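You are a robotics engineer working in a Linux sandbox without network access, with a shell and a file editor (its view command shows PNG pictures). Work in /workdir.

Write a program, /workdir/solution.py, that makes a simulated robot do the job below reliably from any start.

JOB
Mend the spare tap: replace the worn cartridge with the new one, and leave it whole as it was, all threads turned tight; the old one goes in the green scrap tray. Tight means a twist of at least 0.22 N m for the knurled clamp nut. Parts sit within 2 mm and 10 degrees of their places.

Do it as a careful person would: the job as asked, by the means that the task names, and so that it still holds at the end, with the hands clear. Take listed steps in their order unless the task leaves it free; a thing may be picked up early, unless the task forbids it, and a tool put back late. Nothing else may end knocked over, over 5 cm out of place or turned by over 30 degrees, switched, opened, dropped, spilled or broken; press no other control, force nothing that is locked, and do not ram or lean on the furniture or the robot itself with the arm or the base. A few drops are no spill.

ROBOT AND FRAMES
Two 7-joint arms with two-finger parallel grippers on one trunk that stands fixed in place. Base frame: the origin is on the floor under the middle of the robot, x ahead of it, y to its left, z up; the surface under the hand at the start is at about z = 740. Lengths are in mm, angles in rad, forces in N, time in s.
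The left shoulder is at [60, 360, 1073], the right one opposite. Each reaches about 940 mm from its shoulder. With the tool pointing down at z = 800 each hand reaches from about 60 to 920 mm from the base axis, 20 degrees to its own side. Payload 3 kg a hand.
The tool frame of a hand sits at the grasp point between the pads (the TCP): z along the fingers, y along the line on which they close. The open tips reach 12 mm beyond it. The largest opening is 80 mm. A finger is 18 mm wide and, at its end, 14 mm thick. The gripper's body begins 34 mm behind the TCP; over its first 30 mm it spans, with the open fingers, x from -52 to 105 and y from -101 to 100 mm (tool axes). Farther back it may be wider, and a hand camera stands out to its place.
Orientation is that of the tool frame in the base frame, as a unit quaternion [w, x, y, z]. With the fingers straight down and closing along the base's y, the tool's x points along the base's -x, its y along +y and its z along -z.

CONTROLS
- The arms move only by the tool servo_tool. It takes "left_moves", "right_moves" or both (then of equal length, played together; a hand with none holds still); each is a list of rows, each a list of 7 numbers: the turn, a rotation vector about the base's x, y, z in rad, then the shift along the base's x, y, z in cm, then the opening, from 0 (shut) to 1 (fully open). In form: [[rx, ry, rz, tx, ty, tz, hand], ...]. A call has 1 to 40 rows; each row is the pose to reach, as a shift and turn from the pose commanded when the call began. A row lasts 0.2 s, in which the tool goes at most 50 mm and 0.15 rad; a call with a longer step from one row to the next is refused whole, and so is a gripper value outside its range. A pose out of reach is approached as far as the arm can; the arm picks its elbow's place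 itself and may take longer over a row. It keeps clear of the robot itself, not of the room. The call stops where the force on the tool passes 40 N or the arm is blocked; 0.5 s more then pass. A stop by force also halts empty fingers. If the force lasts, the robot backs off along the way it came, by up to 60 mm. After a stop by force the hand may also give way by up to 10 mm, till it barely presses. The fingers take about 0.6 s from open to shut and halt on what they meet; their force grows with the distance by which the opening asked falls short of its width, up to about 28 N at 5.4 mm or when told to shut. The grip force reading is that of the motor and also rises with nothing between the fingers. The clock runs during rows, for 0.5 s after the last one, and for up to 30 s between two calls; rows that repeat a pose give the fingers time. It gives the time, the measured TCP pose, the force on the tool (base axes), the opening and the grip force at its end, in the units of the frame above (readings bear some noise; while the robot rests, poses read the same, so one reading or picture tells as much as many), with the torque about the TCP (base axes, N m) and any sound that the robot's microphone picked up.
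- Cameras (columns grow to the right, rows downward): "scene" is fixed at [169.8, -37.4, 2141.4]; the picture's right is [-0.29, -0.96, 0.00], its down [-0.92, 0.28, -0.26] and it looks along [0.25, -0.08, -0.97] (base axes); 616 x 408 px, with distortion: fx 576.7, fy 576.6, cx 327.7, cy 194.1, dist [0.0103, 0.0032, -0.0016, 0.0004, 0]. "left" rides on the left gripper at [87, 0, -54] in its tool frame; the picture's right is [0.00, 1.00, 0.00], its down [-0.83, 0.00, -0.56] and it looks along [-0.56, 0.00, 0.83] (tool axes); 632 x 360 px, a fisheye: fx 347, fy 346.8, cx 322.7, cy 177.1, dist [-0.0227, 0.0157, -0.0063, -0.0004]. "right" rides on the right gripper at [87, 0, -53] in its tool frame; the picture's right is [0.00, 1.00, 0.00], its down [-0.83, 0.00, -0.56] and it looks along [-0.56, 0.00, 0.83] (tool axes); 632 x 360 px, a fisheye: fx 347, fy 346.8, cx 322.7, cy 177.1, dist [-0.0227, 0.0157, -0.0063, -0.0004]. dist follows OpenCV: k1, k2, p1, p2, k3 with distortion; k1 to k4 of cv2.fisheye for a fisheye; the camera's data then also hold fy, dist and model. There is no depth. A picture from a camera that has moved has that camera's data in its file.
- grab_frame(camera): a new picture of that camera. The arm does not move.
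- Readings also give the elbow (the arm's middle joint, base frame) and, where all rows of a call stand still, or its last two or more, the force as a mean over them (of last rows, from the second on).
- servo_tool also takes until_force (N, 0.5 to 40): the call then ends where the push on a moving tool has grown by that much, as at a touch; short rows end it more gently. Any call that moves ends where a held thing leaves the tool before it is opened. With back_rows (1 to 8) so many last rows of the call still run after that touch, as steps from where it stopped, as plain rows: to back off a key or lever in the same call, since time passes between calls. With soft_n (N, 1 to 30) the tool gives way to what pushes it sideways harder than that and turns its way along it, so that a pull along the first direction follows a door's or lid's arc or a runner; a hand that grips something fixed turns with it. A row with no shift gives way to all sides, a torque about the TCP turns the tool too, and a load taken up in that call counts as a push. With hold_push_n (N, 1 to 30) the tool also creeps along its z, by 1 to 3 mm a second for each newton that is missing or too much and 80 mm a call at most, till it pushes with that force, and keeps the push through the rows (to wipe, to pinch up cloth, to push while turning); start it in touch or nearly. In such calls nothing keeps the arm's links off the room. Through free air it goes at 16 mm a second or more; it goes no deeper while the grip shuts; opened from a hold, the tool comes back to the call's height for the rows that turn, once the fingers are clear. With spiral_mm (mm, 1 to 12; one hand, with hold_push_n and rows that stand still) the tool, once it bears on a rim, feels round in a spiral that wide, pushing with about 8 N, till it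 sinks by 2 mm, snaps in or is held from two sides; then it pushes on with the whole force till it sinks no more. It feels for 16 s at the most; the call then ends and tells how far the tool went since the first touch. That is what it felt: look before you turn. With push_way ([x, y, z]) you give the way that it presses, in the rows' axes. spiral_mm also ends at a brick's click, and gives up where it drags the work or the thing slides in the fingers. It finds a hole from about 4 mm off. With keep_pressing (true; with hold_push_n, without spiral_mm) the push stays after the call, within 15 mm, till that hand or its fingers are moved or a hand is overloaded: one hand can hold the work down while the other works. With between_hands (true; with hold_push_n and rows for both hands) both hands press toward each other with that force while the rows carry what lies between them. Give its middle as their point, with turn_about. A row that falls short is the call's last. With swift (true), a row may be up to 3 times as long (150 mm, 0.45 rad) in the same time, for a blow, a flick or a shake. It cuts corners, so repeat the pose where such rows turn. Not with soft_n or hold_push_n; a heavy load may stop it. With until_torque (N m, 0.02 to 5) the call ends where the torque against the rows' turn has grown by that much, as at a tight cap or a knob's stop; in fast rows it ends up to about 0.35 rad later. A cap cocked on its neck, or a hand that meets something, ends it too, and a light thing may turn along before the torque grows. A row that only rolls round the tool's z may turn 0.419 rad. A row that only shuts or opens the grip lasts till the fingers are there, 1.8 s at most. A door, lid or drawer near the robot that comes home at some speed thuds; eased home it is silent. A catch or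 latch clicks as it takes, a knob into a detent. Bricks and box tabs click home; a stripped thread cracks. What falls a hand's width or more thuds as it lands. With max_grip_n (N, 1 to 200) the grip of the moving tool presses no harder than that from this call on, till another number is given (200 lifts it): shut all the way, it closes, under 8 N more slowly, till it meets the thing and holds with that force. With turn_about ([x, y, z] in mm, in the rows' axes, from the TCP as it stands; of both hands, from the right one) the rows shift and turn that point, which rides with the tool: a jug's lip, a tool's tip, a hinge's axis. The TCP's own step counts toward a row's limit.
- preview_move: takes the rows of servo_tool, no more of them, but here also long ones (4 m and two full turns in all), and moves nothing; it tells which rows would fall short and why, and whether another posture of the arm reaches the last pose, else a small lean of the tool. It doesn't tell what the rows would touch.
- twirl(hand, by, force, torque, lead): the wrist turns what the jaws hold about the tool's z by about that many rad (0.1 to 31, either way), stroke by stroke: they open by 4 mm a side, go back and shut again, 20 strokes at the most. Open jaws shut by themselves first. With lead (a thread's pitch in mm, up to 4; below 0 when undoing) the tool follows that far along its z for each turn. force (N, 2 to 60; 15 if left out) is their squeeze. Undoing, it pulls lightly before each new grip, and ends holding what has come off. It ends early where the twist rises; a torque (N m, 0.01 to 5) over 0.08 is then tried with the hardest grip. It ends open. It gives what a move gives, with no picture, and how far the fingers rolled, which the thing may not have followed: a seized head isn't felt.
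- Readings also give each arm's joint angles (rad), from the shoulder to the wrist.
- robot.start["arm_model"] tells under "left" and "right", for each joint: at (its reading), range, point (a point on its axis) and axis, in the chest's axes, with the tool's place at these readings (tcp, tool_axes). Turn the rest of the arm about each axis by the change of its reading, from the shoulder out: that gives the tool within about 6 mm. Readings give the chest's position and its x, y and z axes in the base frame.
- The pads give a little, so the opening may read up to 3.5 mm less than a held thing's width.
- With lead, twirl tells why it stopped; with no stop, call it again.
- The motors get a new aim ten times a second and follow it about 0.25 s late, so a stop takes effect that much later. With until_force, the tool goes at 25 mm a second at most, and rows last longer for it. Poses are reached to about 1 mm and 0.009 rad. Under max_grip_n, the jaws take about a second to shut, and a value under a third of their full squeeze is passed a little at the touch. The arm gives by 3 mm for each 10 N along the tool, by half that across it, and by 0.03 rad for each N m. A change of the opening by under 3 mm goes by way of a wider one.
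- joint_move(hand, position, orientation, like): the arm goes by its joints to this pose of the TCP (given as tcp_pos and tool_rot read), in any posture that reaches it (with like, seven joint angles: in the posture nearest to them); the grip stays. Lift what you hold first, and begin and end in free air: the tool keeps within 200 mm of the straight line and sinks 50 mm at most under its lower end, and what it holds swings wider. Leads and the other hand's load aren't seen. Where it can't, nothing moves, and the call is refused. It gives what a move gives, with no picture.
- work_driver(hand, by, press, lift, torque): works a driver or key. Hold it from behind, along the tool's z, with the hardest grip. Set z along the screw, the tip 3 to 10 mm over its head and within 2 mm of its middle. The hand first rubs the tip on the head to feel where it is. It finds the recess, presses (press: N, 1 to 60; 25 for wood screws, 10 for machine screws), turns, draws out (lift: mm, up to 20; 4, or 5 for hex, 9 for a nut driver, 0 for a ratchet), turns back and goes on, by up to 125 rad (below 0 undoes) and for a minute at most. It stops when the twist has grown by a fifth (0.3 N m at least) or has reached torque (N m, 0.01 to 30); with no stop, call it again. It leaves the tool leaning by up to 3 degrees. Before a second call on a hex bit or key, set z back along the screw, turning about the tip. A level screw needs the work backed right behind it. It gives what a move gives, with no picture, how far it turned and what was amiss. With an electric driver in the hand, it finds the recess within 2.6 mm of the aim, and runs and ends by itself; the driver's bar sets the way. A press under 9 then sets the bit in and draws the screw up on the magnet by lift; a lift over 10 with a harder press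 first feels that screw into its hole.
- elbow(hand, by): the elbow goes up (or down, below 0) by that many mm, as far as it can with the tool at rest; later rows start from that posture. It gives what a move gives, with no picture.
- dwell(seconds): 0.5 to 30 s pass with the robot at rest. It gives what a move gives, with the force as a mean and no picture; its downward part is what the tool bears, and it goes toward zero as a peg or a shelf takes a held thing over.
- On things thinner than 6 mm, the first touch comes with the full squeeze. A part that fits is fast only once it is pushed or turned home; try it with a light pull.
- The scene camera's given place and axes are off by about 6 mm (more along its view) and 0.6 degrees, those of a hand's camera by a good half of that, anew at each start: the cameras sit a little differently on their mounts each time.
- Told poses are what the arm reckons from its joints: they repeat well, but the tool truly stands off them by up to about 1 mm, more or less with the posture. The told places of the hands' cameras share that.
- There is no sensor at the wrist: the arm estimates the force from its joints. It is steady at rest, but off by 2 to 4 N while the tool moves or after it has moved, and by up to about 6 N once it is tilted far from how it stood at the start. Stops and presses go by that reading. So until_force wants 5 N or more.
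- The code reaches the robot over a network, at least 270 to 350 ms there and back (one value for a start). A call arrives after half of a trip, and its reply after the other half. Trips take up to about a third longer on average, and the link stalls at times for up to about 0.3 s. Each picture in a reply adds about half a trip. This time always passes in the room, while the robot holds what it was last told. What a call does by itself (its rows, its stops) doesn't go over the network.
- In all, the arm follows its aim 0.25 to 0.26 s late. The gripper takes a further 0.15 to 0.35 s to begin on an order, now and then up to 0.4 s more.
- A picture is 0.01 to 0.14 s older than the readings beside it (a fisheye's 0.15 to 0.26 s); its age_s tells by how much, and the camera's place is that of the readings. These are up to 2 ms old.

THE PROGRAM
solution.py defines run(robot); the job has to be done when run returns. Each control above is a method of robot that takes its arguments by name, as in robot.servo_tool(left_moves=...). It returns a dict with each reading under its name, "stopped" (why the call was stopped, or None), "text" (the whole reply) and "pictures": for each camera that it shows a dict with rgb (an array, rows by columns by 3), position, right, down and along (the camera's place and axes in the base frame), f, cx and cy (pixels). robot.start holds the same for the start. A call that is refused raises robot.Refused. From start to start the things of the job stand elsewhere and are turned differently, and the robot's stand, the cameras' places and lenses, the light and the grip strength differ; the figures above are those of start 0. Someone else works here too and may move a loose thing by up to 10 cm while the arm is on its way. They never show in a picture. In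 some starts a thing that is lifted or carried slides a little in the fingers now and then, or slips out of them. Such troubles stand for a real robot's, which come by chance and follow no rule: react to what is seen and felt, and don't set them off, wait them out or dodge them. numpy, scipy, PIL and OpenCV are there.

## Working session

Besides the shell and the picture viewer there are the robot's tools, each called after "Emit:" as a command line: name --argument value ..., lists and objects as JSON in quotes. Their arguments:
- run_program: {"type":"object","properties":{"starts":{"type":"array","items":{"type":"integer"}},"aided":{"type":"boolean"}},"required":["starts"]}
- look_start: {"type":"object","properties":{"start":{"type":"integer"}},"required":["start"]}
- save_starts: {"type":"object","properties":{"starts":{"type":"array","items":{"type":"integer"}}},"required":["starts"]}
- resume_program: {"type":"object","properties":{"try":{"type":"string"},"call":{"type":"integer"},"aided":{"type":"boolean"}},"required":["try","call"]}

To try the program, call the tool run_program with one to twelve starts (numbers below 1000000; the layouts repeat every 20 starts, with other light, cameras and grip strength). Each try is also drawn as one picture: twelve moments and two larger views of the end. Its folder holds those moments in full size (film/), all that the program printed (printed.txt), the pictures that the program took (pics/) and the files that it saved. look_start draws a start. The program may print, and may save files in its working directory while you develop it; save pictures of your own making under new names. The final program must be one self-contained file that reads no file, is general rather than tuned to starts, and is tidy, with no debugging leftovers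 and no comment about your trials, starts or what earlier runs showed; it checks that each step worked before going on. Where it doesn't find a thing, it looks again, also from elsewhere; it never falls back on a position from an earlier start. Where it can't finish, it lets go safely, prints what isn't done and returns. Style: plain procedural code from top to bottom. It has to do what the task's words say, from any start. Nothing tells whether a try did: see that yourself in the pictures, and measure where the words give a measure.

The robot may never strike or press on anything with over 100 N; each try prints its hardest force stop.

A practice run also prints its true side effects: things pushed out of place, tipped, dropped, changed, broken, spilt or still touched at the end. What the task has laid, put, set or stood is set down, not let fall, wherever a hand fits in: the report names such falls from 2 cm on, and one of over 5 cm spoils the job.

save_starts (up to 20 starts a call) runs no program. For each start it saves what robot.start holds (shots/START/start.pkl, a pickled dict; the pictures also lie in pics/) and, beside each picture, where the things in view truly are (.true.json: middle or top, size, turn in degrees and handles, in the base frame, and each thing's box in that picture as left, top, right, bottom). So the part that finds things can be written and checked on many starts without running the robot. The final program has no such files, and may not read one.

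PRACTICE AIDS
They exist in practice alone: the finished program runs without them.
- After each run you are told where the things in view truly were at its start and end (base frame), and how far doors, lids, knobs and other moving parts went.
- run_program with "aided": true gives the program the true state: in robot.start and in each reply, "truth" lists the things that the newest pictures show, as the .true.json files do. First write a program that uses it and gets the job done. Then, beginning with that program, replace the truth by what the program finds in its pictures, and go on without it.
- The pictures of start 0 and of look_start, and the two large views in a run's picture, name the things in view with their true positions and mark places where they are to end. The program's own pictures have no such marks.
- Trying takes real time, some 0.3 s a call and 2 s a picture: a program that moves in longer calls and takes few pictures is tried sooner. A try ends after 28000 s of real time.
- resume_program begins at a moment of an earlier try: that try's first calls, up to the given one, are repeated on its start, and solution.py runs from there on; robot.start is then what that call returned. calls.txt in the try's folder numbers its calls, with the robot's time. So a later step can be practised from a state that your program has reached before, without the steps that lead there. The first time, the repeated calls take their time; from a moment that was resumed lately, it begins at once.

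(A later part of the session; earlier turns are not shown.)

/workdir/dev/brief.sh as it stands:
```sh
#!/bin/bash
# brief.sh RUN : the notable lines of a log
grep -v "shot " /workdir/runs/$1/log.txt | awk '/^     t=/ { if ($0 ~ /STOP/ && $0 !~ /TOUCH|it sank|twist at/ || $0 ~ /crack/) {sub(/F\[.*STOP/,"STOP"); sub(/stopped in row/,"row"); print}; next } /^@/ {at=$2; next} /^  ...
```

Emit:
run_program --starts '[40,41,42,43,45,47]' --aided true

```text
start 40: the program ran to its end; ended at 542 s after 268 calls; force stops 0; side effects: none; picture: runs/034_start40/film.png
truly, at the start (base frame, mm): new cartridge middle [442.0, -17.0, 779.0], turned 126.0 degrees; spare tap lever middle [526.0, -187.0, 902.0], turned -90.0 degrees; brass dome middle [560.0, -187.0, 869.0], turned -90.0 degrees; green scrap tray top [677.0, -4.0, 744.0], turned 94.0 degrees; spare tap body middle [560.0, -225.0, 808.0], turned -90.0 degrees; salt cap middle [705.0, 178.0, 756.0], turned -90.0 degrees; knurled hub nut middle [615.0, 128.0, 749.0], turned -90.0 degrees; salt strainer middle [615.0, 198.0, 756.0], turned -90.0 degrees; blue jet middle [525.0, 158.0, 757.0], turned -90.0 degrees; white jet middle [525.0, 203.0, 757.0], turned -90.0 degrees; pump cover middle [705.0, 273.0, 757.0], turned -90.0 degrees; blue jet middle [485.0, 158.0, 757.0], turned -90.0 degrees; white jet middle [525.0, 248.0, 757.0], turned -90.0 degrees; pump impeller middle [615.0, 278.0, 754.0], turned -90.0 degrees; white jet middle [485.0, 203.0, 757.0], turned -90.0 degrees; tap leaflet middle [789.0, -294.0, 888.0], turned -93.0 degrees
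truly, at the end (base frame, mm): new cartridge middle [560.0, -187.0, 868.0], turned 90.0 degrees; spare tap lever middle [526.0, -187.0, 902.0], turned -90.0 degrees; brass dome middle [560.0, -187.0, 869.0], turned -75.0 degrees; worn cartridge middle [674.0, -4.0, 783.0], turned -60.0 degrees; green scrap tray top [677.0, -4.0, 744.0], turned 94.0 degrees; green scrap tray middle [677.0, -4.0, 754.0], turned 94.0 degrees; tap leaflet middle [789.0, -294.0, 888.0], turned -93.0 degrees; knurled hub nut middle [615.0, 128.0, 749.0], turned -90.0 degrees; spare tap body middle [559.0, -225.0, 808.0], turned -90.0 degrees; salt cap middle [705.0, 178.0, 756.0], turned -90.0 degrees; blue jet middle [525.0, 158.0, 757.0], turned -90.0 degrees; salt strainer middle [615.0, 198.0, 756.0], turned -90.0 degrees; blue jet middle [485.0, 158.0, 757.0], turned -90.0 degrees; white jet middle [525.0, 203.0, 757.0], turned -90.0 degrees; white jet middle [485.0, 203.0, 757.0], turned -90.0 degrees; jet holder middle [505.0, 203.0, 747.0], turned -90.0 degrees
The clamp nut holds a twist of 0.33 N m.
The tap is mended.

start 41: the program ran to its end; ended at 552 s after 267 calls; force stops 0; side effects: none; picture: runs/034_start41/film.png
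truly, at the start (base frame, mm): new cartridge middle [402.0, -197.0, 779.0], turned 8.0 degrees; spare tap lever middle [476.0, -187.0, 902.0], turned -90.0 degrees; brass dome middle [510.0, -187.0, 869.0], turned -90.0 degrees; green scrap tray top [465.0, -22.0, 744.0], turned -90.0 degrees; blue jet middle [435.0, 158.0, 757.0], turned -90.0 degrees; green scrap tray middle [465.0, -22.0, 754.0], turned -90.0 degrees; blue jet middle [475.0, 158.0, 757.0], turned -90.0 degrees; white jet middle [435.0, 203.0, 757.0], turned -90.0 degrees; white jet middle [475.0, 203.0, 757.0], turned -90.0 degrees; jet holder middle [455.0, 203.0, 747.0], turned -90.0 degrees; knurled hub nut middle [565.0, 128.0, 749.0], turned -90.0 degrees; white jet middle [435.0, 248.0, 757.0], turned -90.0 degrees; tap leaflet middle [732.0, -248.0, 888.0], turned -85.0 degrees; white jet middle [475.0, 248.0, 757.0], turned -90.0 degrees; spare tap body middle [510.0, -225.0, 808.0], turned -90.0 degrees; salt strainer middle [565.0, 198.0, 756.0], turned -90.0 degrees
truly, at the end (base frame, mm): new cartridge middle [510.0, -186.0, 868.0], turned 90.0 degrees; spare tap lever middle [476.0, -187.0, 902.0], turned -90.0 degrees; brass dome middle [510.0, -187.0, 869.0], turned -105.0 degrees; worn cartridge middle [467.0, -22.0, 783.0], turned -60.0 degrees; green scrap tray top [465.0, -22.0, 744.0], turned -90.0 degrees; green scrap tray middle [465.0, -22.0, 754.0], turned -90.0 degrees; spare tap body middle [510.0, -225.0, 808.0], turned -90.0 degrees; blue jet middle [475.0, 158.0, 757.0], turned -90.0 degrees; blue jet middle [435.0, 158.0, 757.0], turned -90.0 degrees; knurled hub nut middle [565.0, 128.0, 749.0], turned -90.0 degrees; tap leaflet middle [732.0, -248.0,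 888.0], turned -85.0 degrees; white jet middle [475.0, 203.0, 757.0], turned -90.0 degrees; white jet middle [435.0, 203.0, 757.0], turned -90.0 degrees; jet holder middle [455.0, 203.0, 747.0], turned -90.0 degrees; salt strainer middle [565.0, 198.0, 756.0], turned -90.0 degrees; salt cap middle [655.0, 178.0, 756.0], turned -90.0 degrees
The clamp nut holds a twist of 0.32 N m.
The tap is mended.

start 42: the program ran to its end; ended at 530 s after 263 calls; force stops 0; side effects: none; picture: runs/034_start42/film.png
truly, at the start (base frame, mm): new cartridge middle [635.0, -75.0, 779.0], turned -35.0 degrees; spare tap lever middle [526.0, -237.0, 902.0], turned -90.0 degrees; brass dome middle [560.0, -237.0, 869.0], turned -90.0 degrees; green scrap tray top [515.0, -72.0, 744.0], turned -90.0 degrees; spare tap body middle [560.0, -275.0, 808.0], turned -90.0 degrees; tap leaflet middle [808.0, -323.0, 888.0], turned -89.0 degrees; blue jet middle [485.0, 108.0, 757.0], turned -90.0 degrees; white jet middle [485.0, 153.0, 757.0], turned -90.0 degrees; blue jet middle [525.0, 108.0, 757.0], turned -90.0 degrees; white jet middle [485.0, 198.0, 757.0], turned -90.0 degrees; white jet middle [525.0, 153.0, 757.0], turned -90.0 degrees; green scrap tray middle [515.0, -72.0, 754.0], turned -90.0 degrees; jet holder middle [505.0, 153.0, 747.0], turned -90.0 degrees; white jet middle [525.0, 198.0, 757.0], turned -90.0 degrees
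truly, at the end (base frame, mm): new cartridge middle [560.0, -237.0, 868.0], turned -90.0 degrees; spare tap lever middle [527.0, -237.0, 902.0], turned -90.0 degrees; brass dome middle [560.0, -237.0, 869.0], turned -120.0 degrees; worn cartridge middle [515.0, -73.0, 783.0], turned -60.0 degrees; green scrap tray top [515.0, -72.0, 744.0], turned -90.0 degrees; green scrap tray middle [515.0, -72.0, 754.0], turned -90.0 degrees; spare tap body middle [560.0, -275.0, 808.0], turned -90.0 degrees; blue jet middle [525.0, 108.0, 757.0], turned -90.0 degrees; blue jet middle [485.0, 108.0, 757.0], turned -90.0 degrees; knurled hub nut middle [615.0, 78.0, 749.0], turned -90.0 degrees; white jet middle [525.0, 153.0, 757.0], turned -90.0 degrees; white jet middle [485.0, 153.0, 757.0], turned -90.0 degrees; jet holder middle [505.0, 153.0, 747.0], turned -90.0 degrees; salt strainer middle [615.0, 148.0, 756.0], turned -90.0 degrees; tap leaflet middle [808.0, -323.0, 888.0], turned -89.0 degrees; salt cap middle [705.0, 128.0, 756.0], turned -90.0 degrees
The clamp nut holds a twist of 0.39 N m.
The tap is mended.

start 43: the program ran to its end; ended at 770 s after 360 calls; force stops 1, the hardest at 40 N; side effects: none; picture: runs/034_start43/film.png
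truly, at the start (base frame, mm): new cartridge middle [763.0, -110.0, 779.0], turned 158.0 degrees; spare tap lever middle [576.0, -187.0, 902.0], turned -90.0 degrees; brass dome middle [610.0, -187.0, 869.0], turned -90.0 degrees; green scrap tray top [697.0, 42.0, 744.0], turned -179.0 degrees; spare tap body middle [610.0, -225.0, 808.0], turned -90.0 degrees; blue jet middle [535.0, 158.0, 757.0], turned -90.0 degrees; white jet middle [535.0, 203.0, 757.0], turned -90.0 degrees; blue jet middle [575.0, 158.0, 757.0], turned -90.0 degrees; white jet middle [575.0, 203.0, 757.0], turned -90.0 degrees; white jet middle [535.0, 248.0, 757.0], turned -90.0 degrees; jet holder middle [555.0, 203.0, 747.0], turned -90.0 degrees; white jet middle [575.0, 248.0, 757.0], turned -90.0 degrees; knurled hub nut middle [665.0, 128.0, 749.0], turned -90.0 degrees
truly, at the end (base frame, mm): new cartridge middle [604.0, -190.0, 868.0], turned -81.0 degrees; spare tap lever middle [570.0, -196.0, 902.0], turned -81.0 degrees; brass dome middle [604.0, -191.0, 869.0], turned -81.0 degrees; worn cartridge middle [694.0, 43.0, 783.0], turned -60.0 degrees; green scrap tray top [697.0, 42.0, 744.0], turned -179.0 degrees; green scrap tray middle [697.0, 42.0, 754.0], turned -179.0 degrees; knurled hub nut middle [665.0, 128.0, 749.0], turned -90.0 degrees; salt cap middle [755.0, 178.0, 756.0], turned -90.0 degrees; blue jet middle [575.0, 158.0, 757.0], turned -90.0 degrees; salt strainer middle [665.0, 198.0, 756.0], turned -90.0 degrees; blue jet middle [535.0, 158.0, 757.0], turned -90.0 degrees; white jet middle [575.0, 203.0, 757.0], turned -90.0 degrees; spare tap body middle [610.0, -228.0, 808.0], turned -81.0 degrees; white jet middle [535.0, 203.0, 757.0], turned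 -90.0 degrees; jet holder middle [555.0, 203.0, 747.0], turned -90.0 degrees; white jet middle [575.0, 248.0, 757.0], turned -90.0 degrees
nut: it jams
The clamp nut holds a twist of 0.23 N m.
dome: it stays 7 mm short of its seat
dome: it slid in the fingers
The tap is mended.

start 45: the program ran to its end; ended at 553 s after 273 calls; force stops 0; side effects: none; picture: runs/034_start45/film.png
truly, at the start (base frame, mm): new cartridge middle [520.0, -38.0, 779.0], turned 151.0 degrees; spare tap lever middle [426.0, -187.0, 902.0], turned -90.0 degrees; brass dome middle [460.0, -187.0, 869.0], turned -90.0 degrees; green scrap tray top [415.0, -22.0, 744.0], turned -90.0 degrees; tap leaflet middle [669.0, -190.0, 888.0], turned -87.0 degrees; spare tap body middle [460.0, -225.0, 808.0], turned -90.0 degrees; knurled hub nut middle [515.0, 128.0, 749.0], turned -90.0 degrees; salt cap middle [605.0, 178.0, 756.0], turned -90.0 degrees; green scrap tray middle [415.0, -22.0, 754.0], turned -90.0 degrees; blue jet middle [425.0, 158.0, 757.0], turned -90.0 degrees; salt strainer middle [515.0, 198.0, 756.0], turned -90.0 degrees; blue jet middle [385.0, 158.0, 757.0], turned -90.0 degrees; white jet middle [425.0, 203.0, 757.0], turned -90.0 degrees; pump cover middle [605.0, 273.0, 757.0], turned -90.0 degrees; white jet middle [385.0, 203.0, 757.0], turned -90.0 degrees
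truly, at the end (base frame, mm): new cartridge middle [459.0, -186.0, 868.0], turned -90.0 degrees; spare tap lever middle [425.0, -186.0, 902.0], turned -90.0 degrees; brass dome middle [459.0, -186.0, 869.0], turned -90.0 degrees; worn cartridge middle [415.0, -23.0, 783.0], turned -60.0 degrees; green scrap tray top [415.0, -22.0, 744.0], turned -90.0 degrees; green scrap tray middle [415.0, -22.0, 754.0], turned -90.0 degrees; spare tap body middle [459.0, -224.0, 808.0], turned -90.0 degrees; tap leaflet middle [669.0, -190.0, 888.0], turned -87.0 degrees; blue jet middle [425.0, 158.0, 757.0], turned -90.0 degrees; blue jet middle [385.0, 158.0, 757.0], turned -90.0 degrees; knurled hub nut middle [515.0, 128.0, 749.0], turned -90.0 degrees; white jet middle [425.0, 203.0, 757.0], turned -90.0 degrees; white jet middle [385.0, 203.0, 757.0], turned -90.0 degrees; jet holder middle [405.0, 203.0, 747.0], turned -90.0 degrees; salt strainer middle [515.0, 198.0, 756.0], turned -90.0 degrees; salt cap middle [605.0, 178.0, 756.0], turned -90.0 degrees
The clamp nut holds a twist of 0.29 N m.
The tap is mended.

start 47: the program ran to its end; ended at 557 s after 267 calls; force stops 0; side effects: none; picture: runs/034_start47/film.png
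truly, at the start (base frame, mm): new cartridge middle [411.0, -82.0, 779.0], turned 1.0 degrees; spare tap lever middle [476.0, -187.0, 902.0], turned -90.0 degrees; brass dome middle [510.0, -187.0, 869.0], turned -90.0 degrees; green scrap tray top [555.0, 39.0, 744.0], turned -179.0 degrees; tap leaflet middle [725.0, -103.0, 888.0], turned -101.0 degrees; spare tap body middle [510.0, -225.0, 808.0], turned -90.0 degrees; green scrap tray middle [555.0, 39.0, 754.0], turned -179.0 degrees; salt cap middle [655.0, 178.0, 756.0], turned -90.0 degrees; knurled hub nut middle [565.0, 128.0, 749.0], turned -90.0 degrees; salt strainer middle [565.0, 198.0, 756.0], turned -90.0 degrees; blue jet middle [475.0, 158.0, 757.0], turned -90.0 degrees; pump cover middle [655.0, 273.0, 757.0], turned -90.0 degrees; white jet middle [475.0, 203.0, 757.0], turned -90.0 degrees; blue jet middle [435.0, 158.0, 757.0], turned -90.0 degrees; pump impeller middle [565.0, 278.0, 754.0], turned -90.0 degrees; jet holder middle [455.0, 203.0, 747.0], turned -90.0 degrees
truly, at the end (base frame, mm): new cartridge middle [509.0, -186.0, 868.0], turned 92.0 degrees; spare tap lever middle [476.0, -187.0, 902.0], turned -88.0 degrees; brass dome middle [509.0, -186.0, 869.0], turned -89.0 degrees; worn cartridge middle [555.0, 38.0, 783.0], turned -60.0 degrees; green scrap tray top [555.0, 39.0, 744.0], turned -179.0 degrees; tap leaflet middle [725.0, -103.0, 888.0], turned -101.0 degrees; green scrap tray middle [555.0, 39.0, 754.0], turned -179.0 degrees; knurled hub nut middle [565.0, 128.0, 749.0], turned -90.0 degrees; blue jet middle [475.0, 158.0, 757.0], turned -90.0 degrees; blue jet middle [435.0, 158.0, 757.0], turned -90.0 degrees; salt cap middle [655.0, 178.0, 756.0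], turned -90.0 degrees; salt strainer middle [565.0, 198.0, 756.0], turned -90.0 degrees; white jet middle [475.0, 203.0, 757.0], turned -90.0 degrees; spare tap body middle [510.0, -224.0, 808.0], turned -90.0 degrees; white jet middle [435.0, 203.0, 757.0], turned -90.0 degrees; jet holder middle [455.0, 203.0, 747.0], turned -90.0 degrees
The clamp nut holds a twist of 0.38 N m.
The tap is mended.
```

```bash
cd /workdir; grep -B46 -A3 "it jams" runs/034_start43/log.txt | cut -c1-200 | sed 's/stopped in//' | head -56; dev/brief.sh 034_start43 | tail -14
```

```text
     t=150 [ 609.  -185.4  879.4] y-55 t0 F[6.0, 2.6, 0.3] Tz-0.04 w49.6 g24 q[ 0.4  0.4 -0.1  2.1  0.   0.7  1.2] el=-297  
     t=152 [ 608.8 -185.   880.2] y145 t0 F[2.7, 1.4, 2.9] Tz0.07 w49.6 g24 q[-0.2  0.4  0.5  2.1 -0.3  0.7 -2. ] el=-357  
     t=154 [ 608.8 -185.   880.2] y145 t0 F[0.5, -1.6, 0.3] Tz0.03 w49.6 g24 q[-0.2  0.4  0.5  2.1 -0.3  0.7 -2. ] el=-357 STOP  row 4: TOUCH 
     t=156 [ 608.3 -186.2  880.3] y145 t0 F[0.8, 0.5, 2.0] Tz-0.10 w63.6 g0 q[-0.2  0.4  0.5  2.1 -0.3  0.7 -2. ] el=-357  
     t=159 [ 608.8 -185.9  880. ] y-55 t0 F[2.4, -0.8, -0.5] Tz0.04 w63.6 g0 q[ 0.4  0.4 -0.1  2.1  0.   0.7  1.2] el=-297  
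     t=160 [ 608.8 -186.   880. ] y-55 t0 F[1.7, -1.4, -0.5] Tz0.00 w63.6 g0 q[ 0.4  0.4 -0.1  2.1  0.   0.7  1.2] el=-297  
     t=162 [ 608.8 -185.   880. ] y-55 t0 F[4.5, 0.8, 0.0] Tz-0.02 w49.8 g24 q[ 0.4  0.4 -0.1  2.1  0.   0.7  1.2] el=-296  
     t=165 [ 608.8 -185.1  881.3] y145 t0 F[3.9, -0.2, 1.2] Tz0.11 w49.8 g24 q[-0.2  0.4  0.5  2.1 -0.3  0.7 -2. ] el=-356  
     t=167 [ 608.8 -185.1  881.3] y146 t0 F[4.7, -1.0, -0.7] Tz0.03 w49.8 g24 q[-0.2  0.4  0.5  2.1 -0.3  0.7 -2. ] el=-356 STOP  row 3: TOUCH 
     t=168 [ 608.2 -185.6  881.3] y145 t0 F[1.6, 0.7, 0.4] Tz0.14 w62.8 g0 q[-0.2  0.4  0.5  2.1 -0.3  0.7 -2. ] el=-355  
     t=171 [ 607.9 -185.1  881.6] y-55 t0 F[1.4, -0.6, 0.0] Tz0.05 w62.8 g0 q[ 0.4  0.4 -0.1  2.1  0.   0.7  1.3] el=-297  
     t=172 [ 609.4 -186.   880.3] y-55 t0 F[2.5, 1.6, 0.2] Tz0.08 w62.8 g0 q[ 0.4  0.4 -0.1  2.1  0.   0.7  1.2] el=-297  
     t=175 [ 609.6 -185.8  880.5] y-55 t0 F[2.1, 0.9, -0.5] Tz0.03 w49.8 g25 q[ 0.4  0.4 -0.1  2.1  0.   0.7  1.2] el=-297  
     t=178 [ 608.6 -184.8  881.4] y145 t0 F[-0.3, -0.1, -0.2] Tz-0.15 w49.8 g24 q[-0.2  0.4  0.5  2.1 -0.3  0.7 -2. ] el=-356  
     t=180 [ 608.9 -187.   886.9] y145 t0 F[3.2, -0.1, -1.5] Tz-0.13 w49.8 g24 q[-0.2  0.4  0.5  2.1 -0.3  0.7 -2. ] el=-356  
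     t=181 [ 609.1 -187.   887.3] y145 t0 F[1.2, -0.4, 0.5] Tz-0.08 w64.0 g0 q[-0.2  0.4  0.5  2.1 -0.3  0.7 -2. ] el=-356  
     t=184 [ 608.8 -186.9  887.7] y-55 t0 F[1.0, -1.6, 0.2] Tz0.03 w64.0 g0 q[ 0.4  0.3 -0.1  2.1  0.   0.7  1.3] el=-300  
     t=185 [ 609.  -185.6  881. ] y-55 t0 F[0.3, -1.0, 0.2] Tz0.18 w64.0 g0 q[ 0.4  0.4 -0.   2.1  0.   0.7  1.2] el=-297  
     t=188 [ 609.2 -185.5  881.2] y-55 t0 F[-0.2, -1.3, 0.6] Tz0.19 w50.0 g24 q[ 0.4  0.4 -0.   2.1  0.   0.7  1.2] el=-297  
     t=191 [ 609.5 -186.   881.8] y145 t1 F[2.0, -3.8, 1.3] Tz-0.04 w49.6 g23 q[-0.2  0.4  0.5  2.1 -0.3  0.7 -2. ] el=-357  
     t=192 [ 609.  -185.8  881.8] y145 t0 F[2.4, -1.3, 0.6] Tz0.04 w49.6 g24 q[-0.2  0.4  0.5  2.1 -0.3  0.7 -2. ] el=-358 STOP  row 4: TOUCH 
     t=194 [ 608.6 -185.2  881.7] y145 t0 F[0.2, -0.6, -0.4] Tz0.03 w63.6 g0 q[-0.2  0.4  0.5  2.1 -0.3  0.7 -2. ] el=-359  
     t=197 [ 608.1 -185.   881.5] y-55 t0 F[1.8, -0.8, 0.6] Tz0.00 w63.6 g0 q[ 0.4  0.4 -0.1  2.1  0.   0.7  1.2] el=-298  
     t=198 [ 608.8 -185.9  881.7] y-55 t0 F[0.2, -0.9, 0.5] Tz0.09 w63.6 g0 q[ 0.4  0.4 -0.1  2.1  0.   0.7  1.2] el=-298  
     t=200 [ 609.  -185.9  880.5] y-55 t0 F[-2.4, -3.3, 1.7] Tz0.03 w49.8 g24 q[ 0.4  0.4 -0.1  2.1  0.   0.7  1.2] el=-297  
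     t=203 [ 607.8 -184.4  882.1] y145 t1 F[-5.0, 1.8, 0.5] Tz0.08 w49.8 g24 q[-0.2  0.4  0.5  2.1 -0.3  0.7 -2. ] el=-357  
     t=204 [ 610.3 -186.7  887.1] y145 t1 F[1.7, 0.2, -2.1] Tz0.14 w49.4 g22 q[-0.2  0.4  0.5  2.1 -0.3  0.7 -2. ] el=-356  
     t=206 [ 610.3 -186.6  887.1] y145 t1 F[0.9, 0.1, -0.7] Tz0.08 w63.4 g0 q[-0.2  0.4  0.5  2.1 -0.3  0.7 -2. ] el=-356  
     t=209 [ 609.9 -186.3  887.4] y-55 t1 F[0.3, -1.1, 0.4] Tz0.00 w63.4 g0 q[ 0.4  0.3 -0.1  2.1  0.   0.7  1.3] el=-300  
     t=210 [ 608.9 -186.4  881. ] y-55 t0 F[1.9, -0.2, 1.3] Tz0.00 w63.4 g0 q[ 0.4  0.4 -0.   2.1  0.   0.7  1.2] el=-299  
     t=212 [ 608.9 -186.2  881. ] y-55 t0 F[0.7, -0.5, 1.0] Tz-0.06 w50.0 g24 q[ 0.4  0.4 -0.   2.1  0.   0.7  1.2] el=-299  
     t=215 [ 608.  -185.7  882.2] y145 t0 F[-3.2, -0.1, 2.3] Tz-0.22 w49.8 g23 q[-0.2  0.4  0.5  2.1 -0.3  0.7 -2. ] el=-357  
     t=217 [ 608.1 -185.9  882.1] y145 t0 F[-0.7, -0.4, 0.8] Tz0.13 w49.8 g23 q[-0.2  0.4  0.5  2.1 -0.3  0.7 -2. ] el=-357 STOP  row 4: TOUCH 
     t=219 [ 608.1 -185.9  882.1] y145 t0 F[-0.1, -1.4, 0.2] Tz0.15 w62.8 g0 q[-0.2  0.4  0.5  2.1 -0.3  0.7 -2. ] el=-357  
     t=222 [ 607.7 -185.7  882.7] y-55 t0 F[1.4, -0.7, -0.3] Tz-0.07 w62.8 g0 q[ 0.4  0.3 -0.   2.1  0.   0.7  1.2] el=-298  
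     t=223 [ 608.7 -185.5  880.5] y-55 t0 F[-1.3, -1.1, -0.3] Tz-0.04 w62.8 g0 q[ 0.4  0.4 -0.1  2.1  0.   0.7  1.3] el=-297  
     t=225 [ 608.  -185.9  880.2] y-55 t0 F[-3.7, -2.5, 1.2] Tz-0.02 w49.6 g24 q[ 0.4  0.4 -0.1  2.1  0.   0.7  1.3] el=-297  
     t=228 [ 606.5 -184.1  880.8] y146 t1 F[-6.9, 3.6, 1.2] Tz0.09 w49.6 g24 q[-0.2  0.4  0.5  2.1 -0.3  0.7 -2. ] el=-357  
     t=230 [ 608.1 -185.4  882.4] y145 t0 F[0.9, 0.2, 1.5] Tz-0.05 w49.6 g24 q[-0.2  0.4  0.5  2.1 -0.3  0.7 -2. ] el=-357 STOP  row 4: TOUCH 
     t=231 [ 609.1 -185.6  882.2] y145 t1 F[0.4, -0.4, 0.2] Tz-0.09 w63.6 g0 q[-0.2  0.4  0.5  2.1 -0.3  0.7 -2. ] el=-357  
     t=234 [ 608.9 -185.9  882. ] y-55 t1 F[0.0, -0.3, -0.8] Tz0.17 w63.6 g0 q[ 0.4  0.4 -0.1  2.1  0.   0.6  1.3] el=-297  
     t=236 [ 609.  -185.7  881. ] y-55 t0 F[0.4, 0.5, 2.0] Tz-0.04 w63.6 g0 q[ 0.4  0.4 -0.1  2.1  0.   0.7  1.2] el=-297  
     t=238 [ 607.9 -186.5  880.9] y-55 t0 F[-4.2, -2.1, 3.5] Tz-0.08 w49.8 g24 q[ 0.4  0.4 -0.1  2.1  0.   0.7  1.2] el=-298  
     t=240 [ 605.8 -178.2  882.3] y80 t0 F[-1.4, 0.4, 2.2] Tz-0.28 w49.2 g23 q[ 0.   0.4  0.3  2.1 -0.2  0.7 -1. ] el=-333 STOP  row 8: the force on the tool passed its limit at 40 N (the re
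     t=242 [ 606.3 -179.   882.1] y80 t0 F[0.3, -0.6, 1.6] Tz-0.06 w63.2 g0 q[ 0.   0.4  0.3  2.1 -0.2  0.7 -1. ] el=-333  
     t=244 [ 606.2 -178.   931.4] y80 t0 F[0.9, -0.1, -1.2] Tz-0.04 w63.2 g0 q[-0.   0.3  0.3  2.1 -0.1  0.8 -1. ] el=-334  
  !! unscrew  it jams
  !! pick nut it jams
@ 117 take_off nut
     t=246 [ 605.6 -178.1 1039.3] y80 t1 F[-1.2, 0.7, 2.0] Tz-0.04 w80.0 g0 q[-0.   0.1  0.4  2.  -0.1  1.  -1. ] el=-334  
     t=248 [ 524.6 -234.9 1039.1] y30 t0 F[1.1, -0.3, 1.6] Tz0.01 w80.0 g0 q[-0.1 -0.2  0.3  2.3  0.1  1.  -0.3] el=-336  
 t=240 [ 605.8 -178.2 882.3] y80 t0 STOP row 8: the force on the tool passed its limit at 40 N (the readings are from after the stop) 
 !! unscrew it jams (@44)
 !! pick nut it jams (@44)
 examine body 0.46 q=0.46 c=[ 610.8 -226.2 807.7] yaw 9.8 tilt 0 TRUE body(c=[610, -228, 808] yaw -81 tilt 0) 4s
 check_grasp nut False q=0.59 c=[ 602.4 -190.2 940.1] yaw 115.5 tilt 1.3 TRUE nut(c=[603, -192, 941] yaw 55 tilt 1) 
 !! put_on dome it stays 7 mm short of its seat (@292)
 check_grasp dome False q=0.41 c=[703. -68.6 790.2] yaw 50.3 tilt 3.1 TRUE dome(c=[705, -70, 790] yaw -40 tilt 1) 
 !! set_down dome it slid in the fingers (@307)
 check_grasp lever False q=0.41 c=[567. -25.7 794.3] yaw 30.2 tilt 3 TRUE lever(c=[567, -28, 797] yaw -59 tilt 0) 
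```

```bash
cd /workdir; ls; wc -l src/*; cat dev/build.sh; cat src/00_head.py
```

```text
__pycache__
dev
pics
runs
shots
solution.py
src
start0
   99 src/00_head.py
  148 src/10_shapes.py
   57 src/20_models.py
  146 src/30_vision.py
  204 src/40_search.py
  175 src/50_arm.py
  352 src/60_plan.py
  579 src/70_job.py
 1760 total
#!/bin/bash
cd /workdir; cat src/*.py "$@" > solution.py; python3 -m py_compile solution.py && wc -l solution.py
"""Mend the spare tap with the right arm and its hand camera.

Every part is known by its shape and is found by fitting that shape to the edges in the
pictures. Lengths are in mm, and a pose is a 4 x 4 matrix in the base frame.
"""
import itertools

import cv2
import numpy as np
from scipy import ndimage
from scipy.spatial.transform import Rotation

UP = np.array([0.0, 0.0, 1.0])

# What the program knows as it goes:
#   robot, arm, chest            the robot, its right arm's model and its chest's pose
#   hand, width, joints, twist   the newest readings; opening is what the fingers are told
#   mount, wood                  corrections for the camera's seat and for the colour of the light
#   at, stack, last_seen         poses of loose things, names of the parts on the tap, last poses of missing things
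#   held, grasp, fitting         the part in the hand, its pose there, and whether it can be put on like that
#   to_clutter, to_edge, to_tall charts of the distance to strange things, the bench's edge, the leaflet or a wall
#   turning_place                a place beside the tap above which the hand has room to turn
#   mishaps, bumped              hand poses better not repeated, and whether the last move ran into something
state = {}


class Setback(Exception):
    """A step did not work, but another try may."""


class Trouble(Exception):
    """A step did not work and cannot be made good."""


# ---------------------------------------------------------------- poses

def pose(position=(0, 0, 0), turn=np.eye(3)):
    T = np.eye(4)
    T[:3, :3] = turn
    T[:3, 3] = position
    return T


def about(axis, degrees):
    return Rotation.from_euler(axis, degrees, degrees=True).as_matrix()


def rotation(vector):
    return Rotation.from_rotvec(vector).as_matrix()


def turn_between(A, B):
    """Rotation vector, in base axes, that takes the orientation of A to that of B."""
    return Rotation.from_matrix(B[:3, :3] @ A[:3, :3].T).as_rotvec()


def inverse(T):
    return pose(-T[:3, :3].T @ T[:3, 3], T[:3, :3].T)


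def apply(T, points):
    return np.asarray(points, float) @ T[:3, :3].T + T[:3, 3]


def shifted(T, shift):
    return pose(T[:3, 3] + shift, T[:3, :3])


def unit(vectors):
    return vectors / (np.linalg.norm(vectors, axis=-1, keepdims=True) + 1e-9)


def yaw_of(T):
    return np.degrees(np.arctan2(T[1, 0] - T[0, 1], T[0, 0] + T[1, 1]))


def tilt_of(T):
    return np.degrees(np.arccos(np.clip(T[2, 2], -1, 1)))


def apart(A, B):
    """How far two poses differ, in mm, with a degree counted as 0.4 mm."""
    return np.linalg.norm(A[:3, 3] - B[:3, 3]) + 0.4 * np.degrees(np.linalg.norm(turn_between(A, B)))


def apart_in_plan(A, B):
    return apart(shifted(A, (B[2, 3] - A[2, 3]) * UP), B)


def swing(start, end):
    """Shortest rotation that takes one direction to another."""
    axis = np.cross(start, end)
    return rotation(unit(axis) * np.arctan2(np.linalg.norm(axis), np.dot(start, end)))


def wrap(degrees, period=360.0):
    return (degrees + period / 2) % period - period / 2
```

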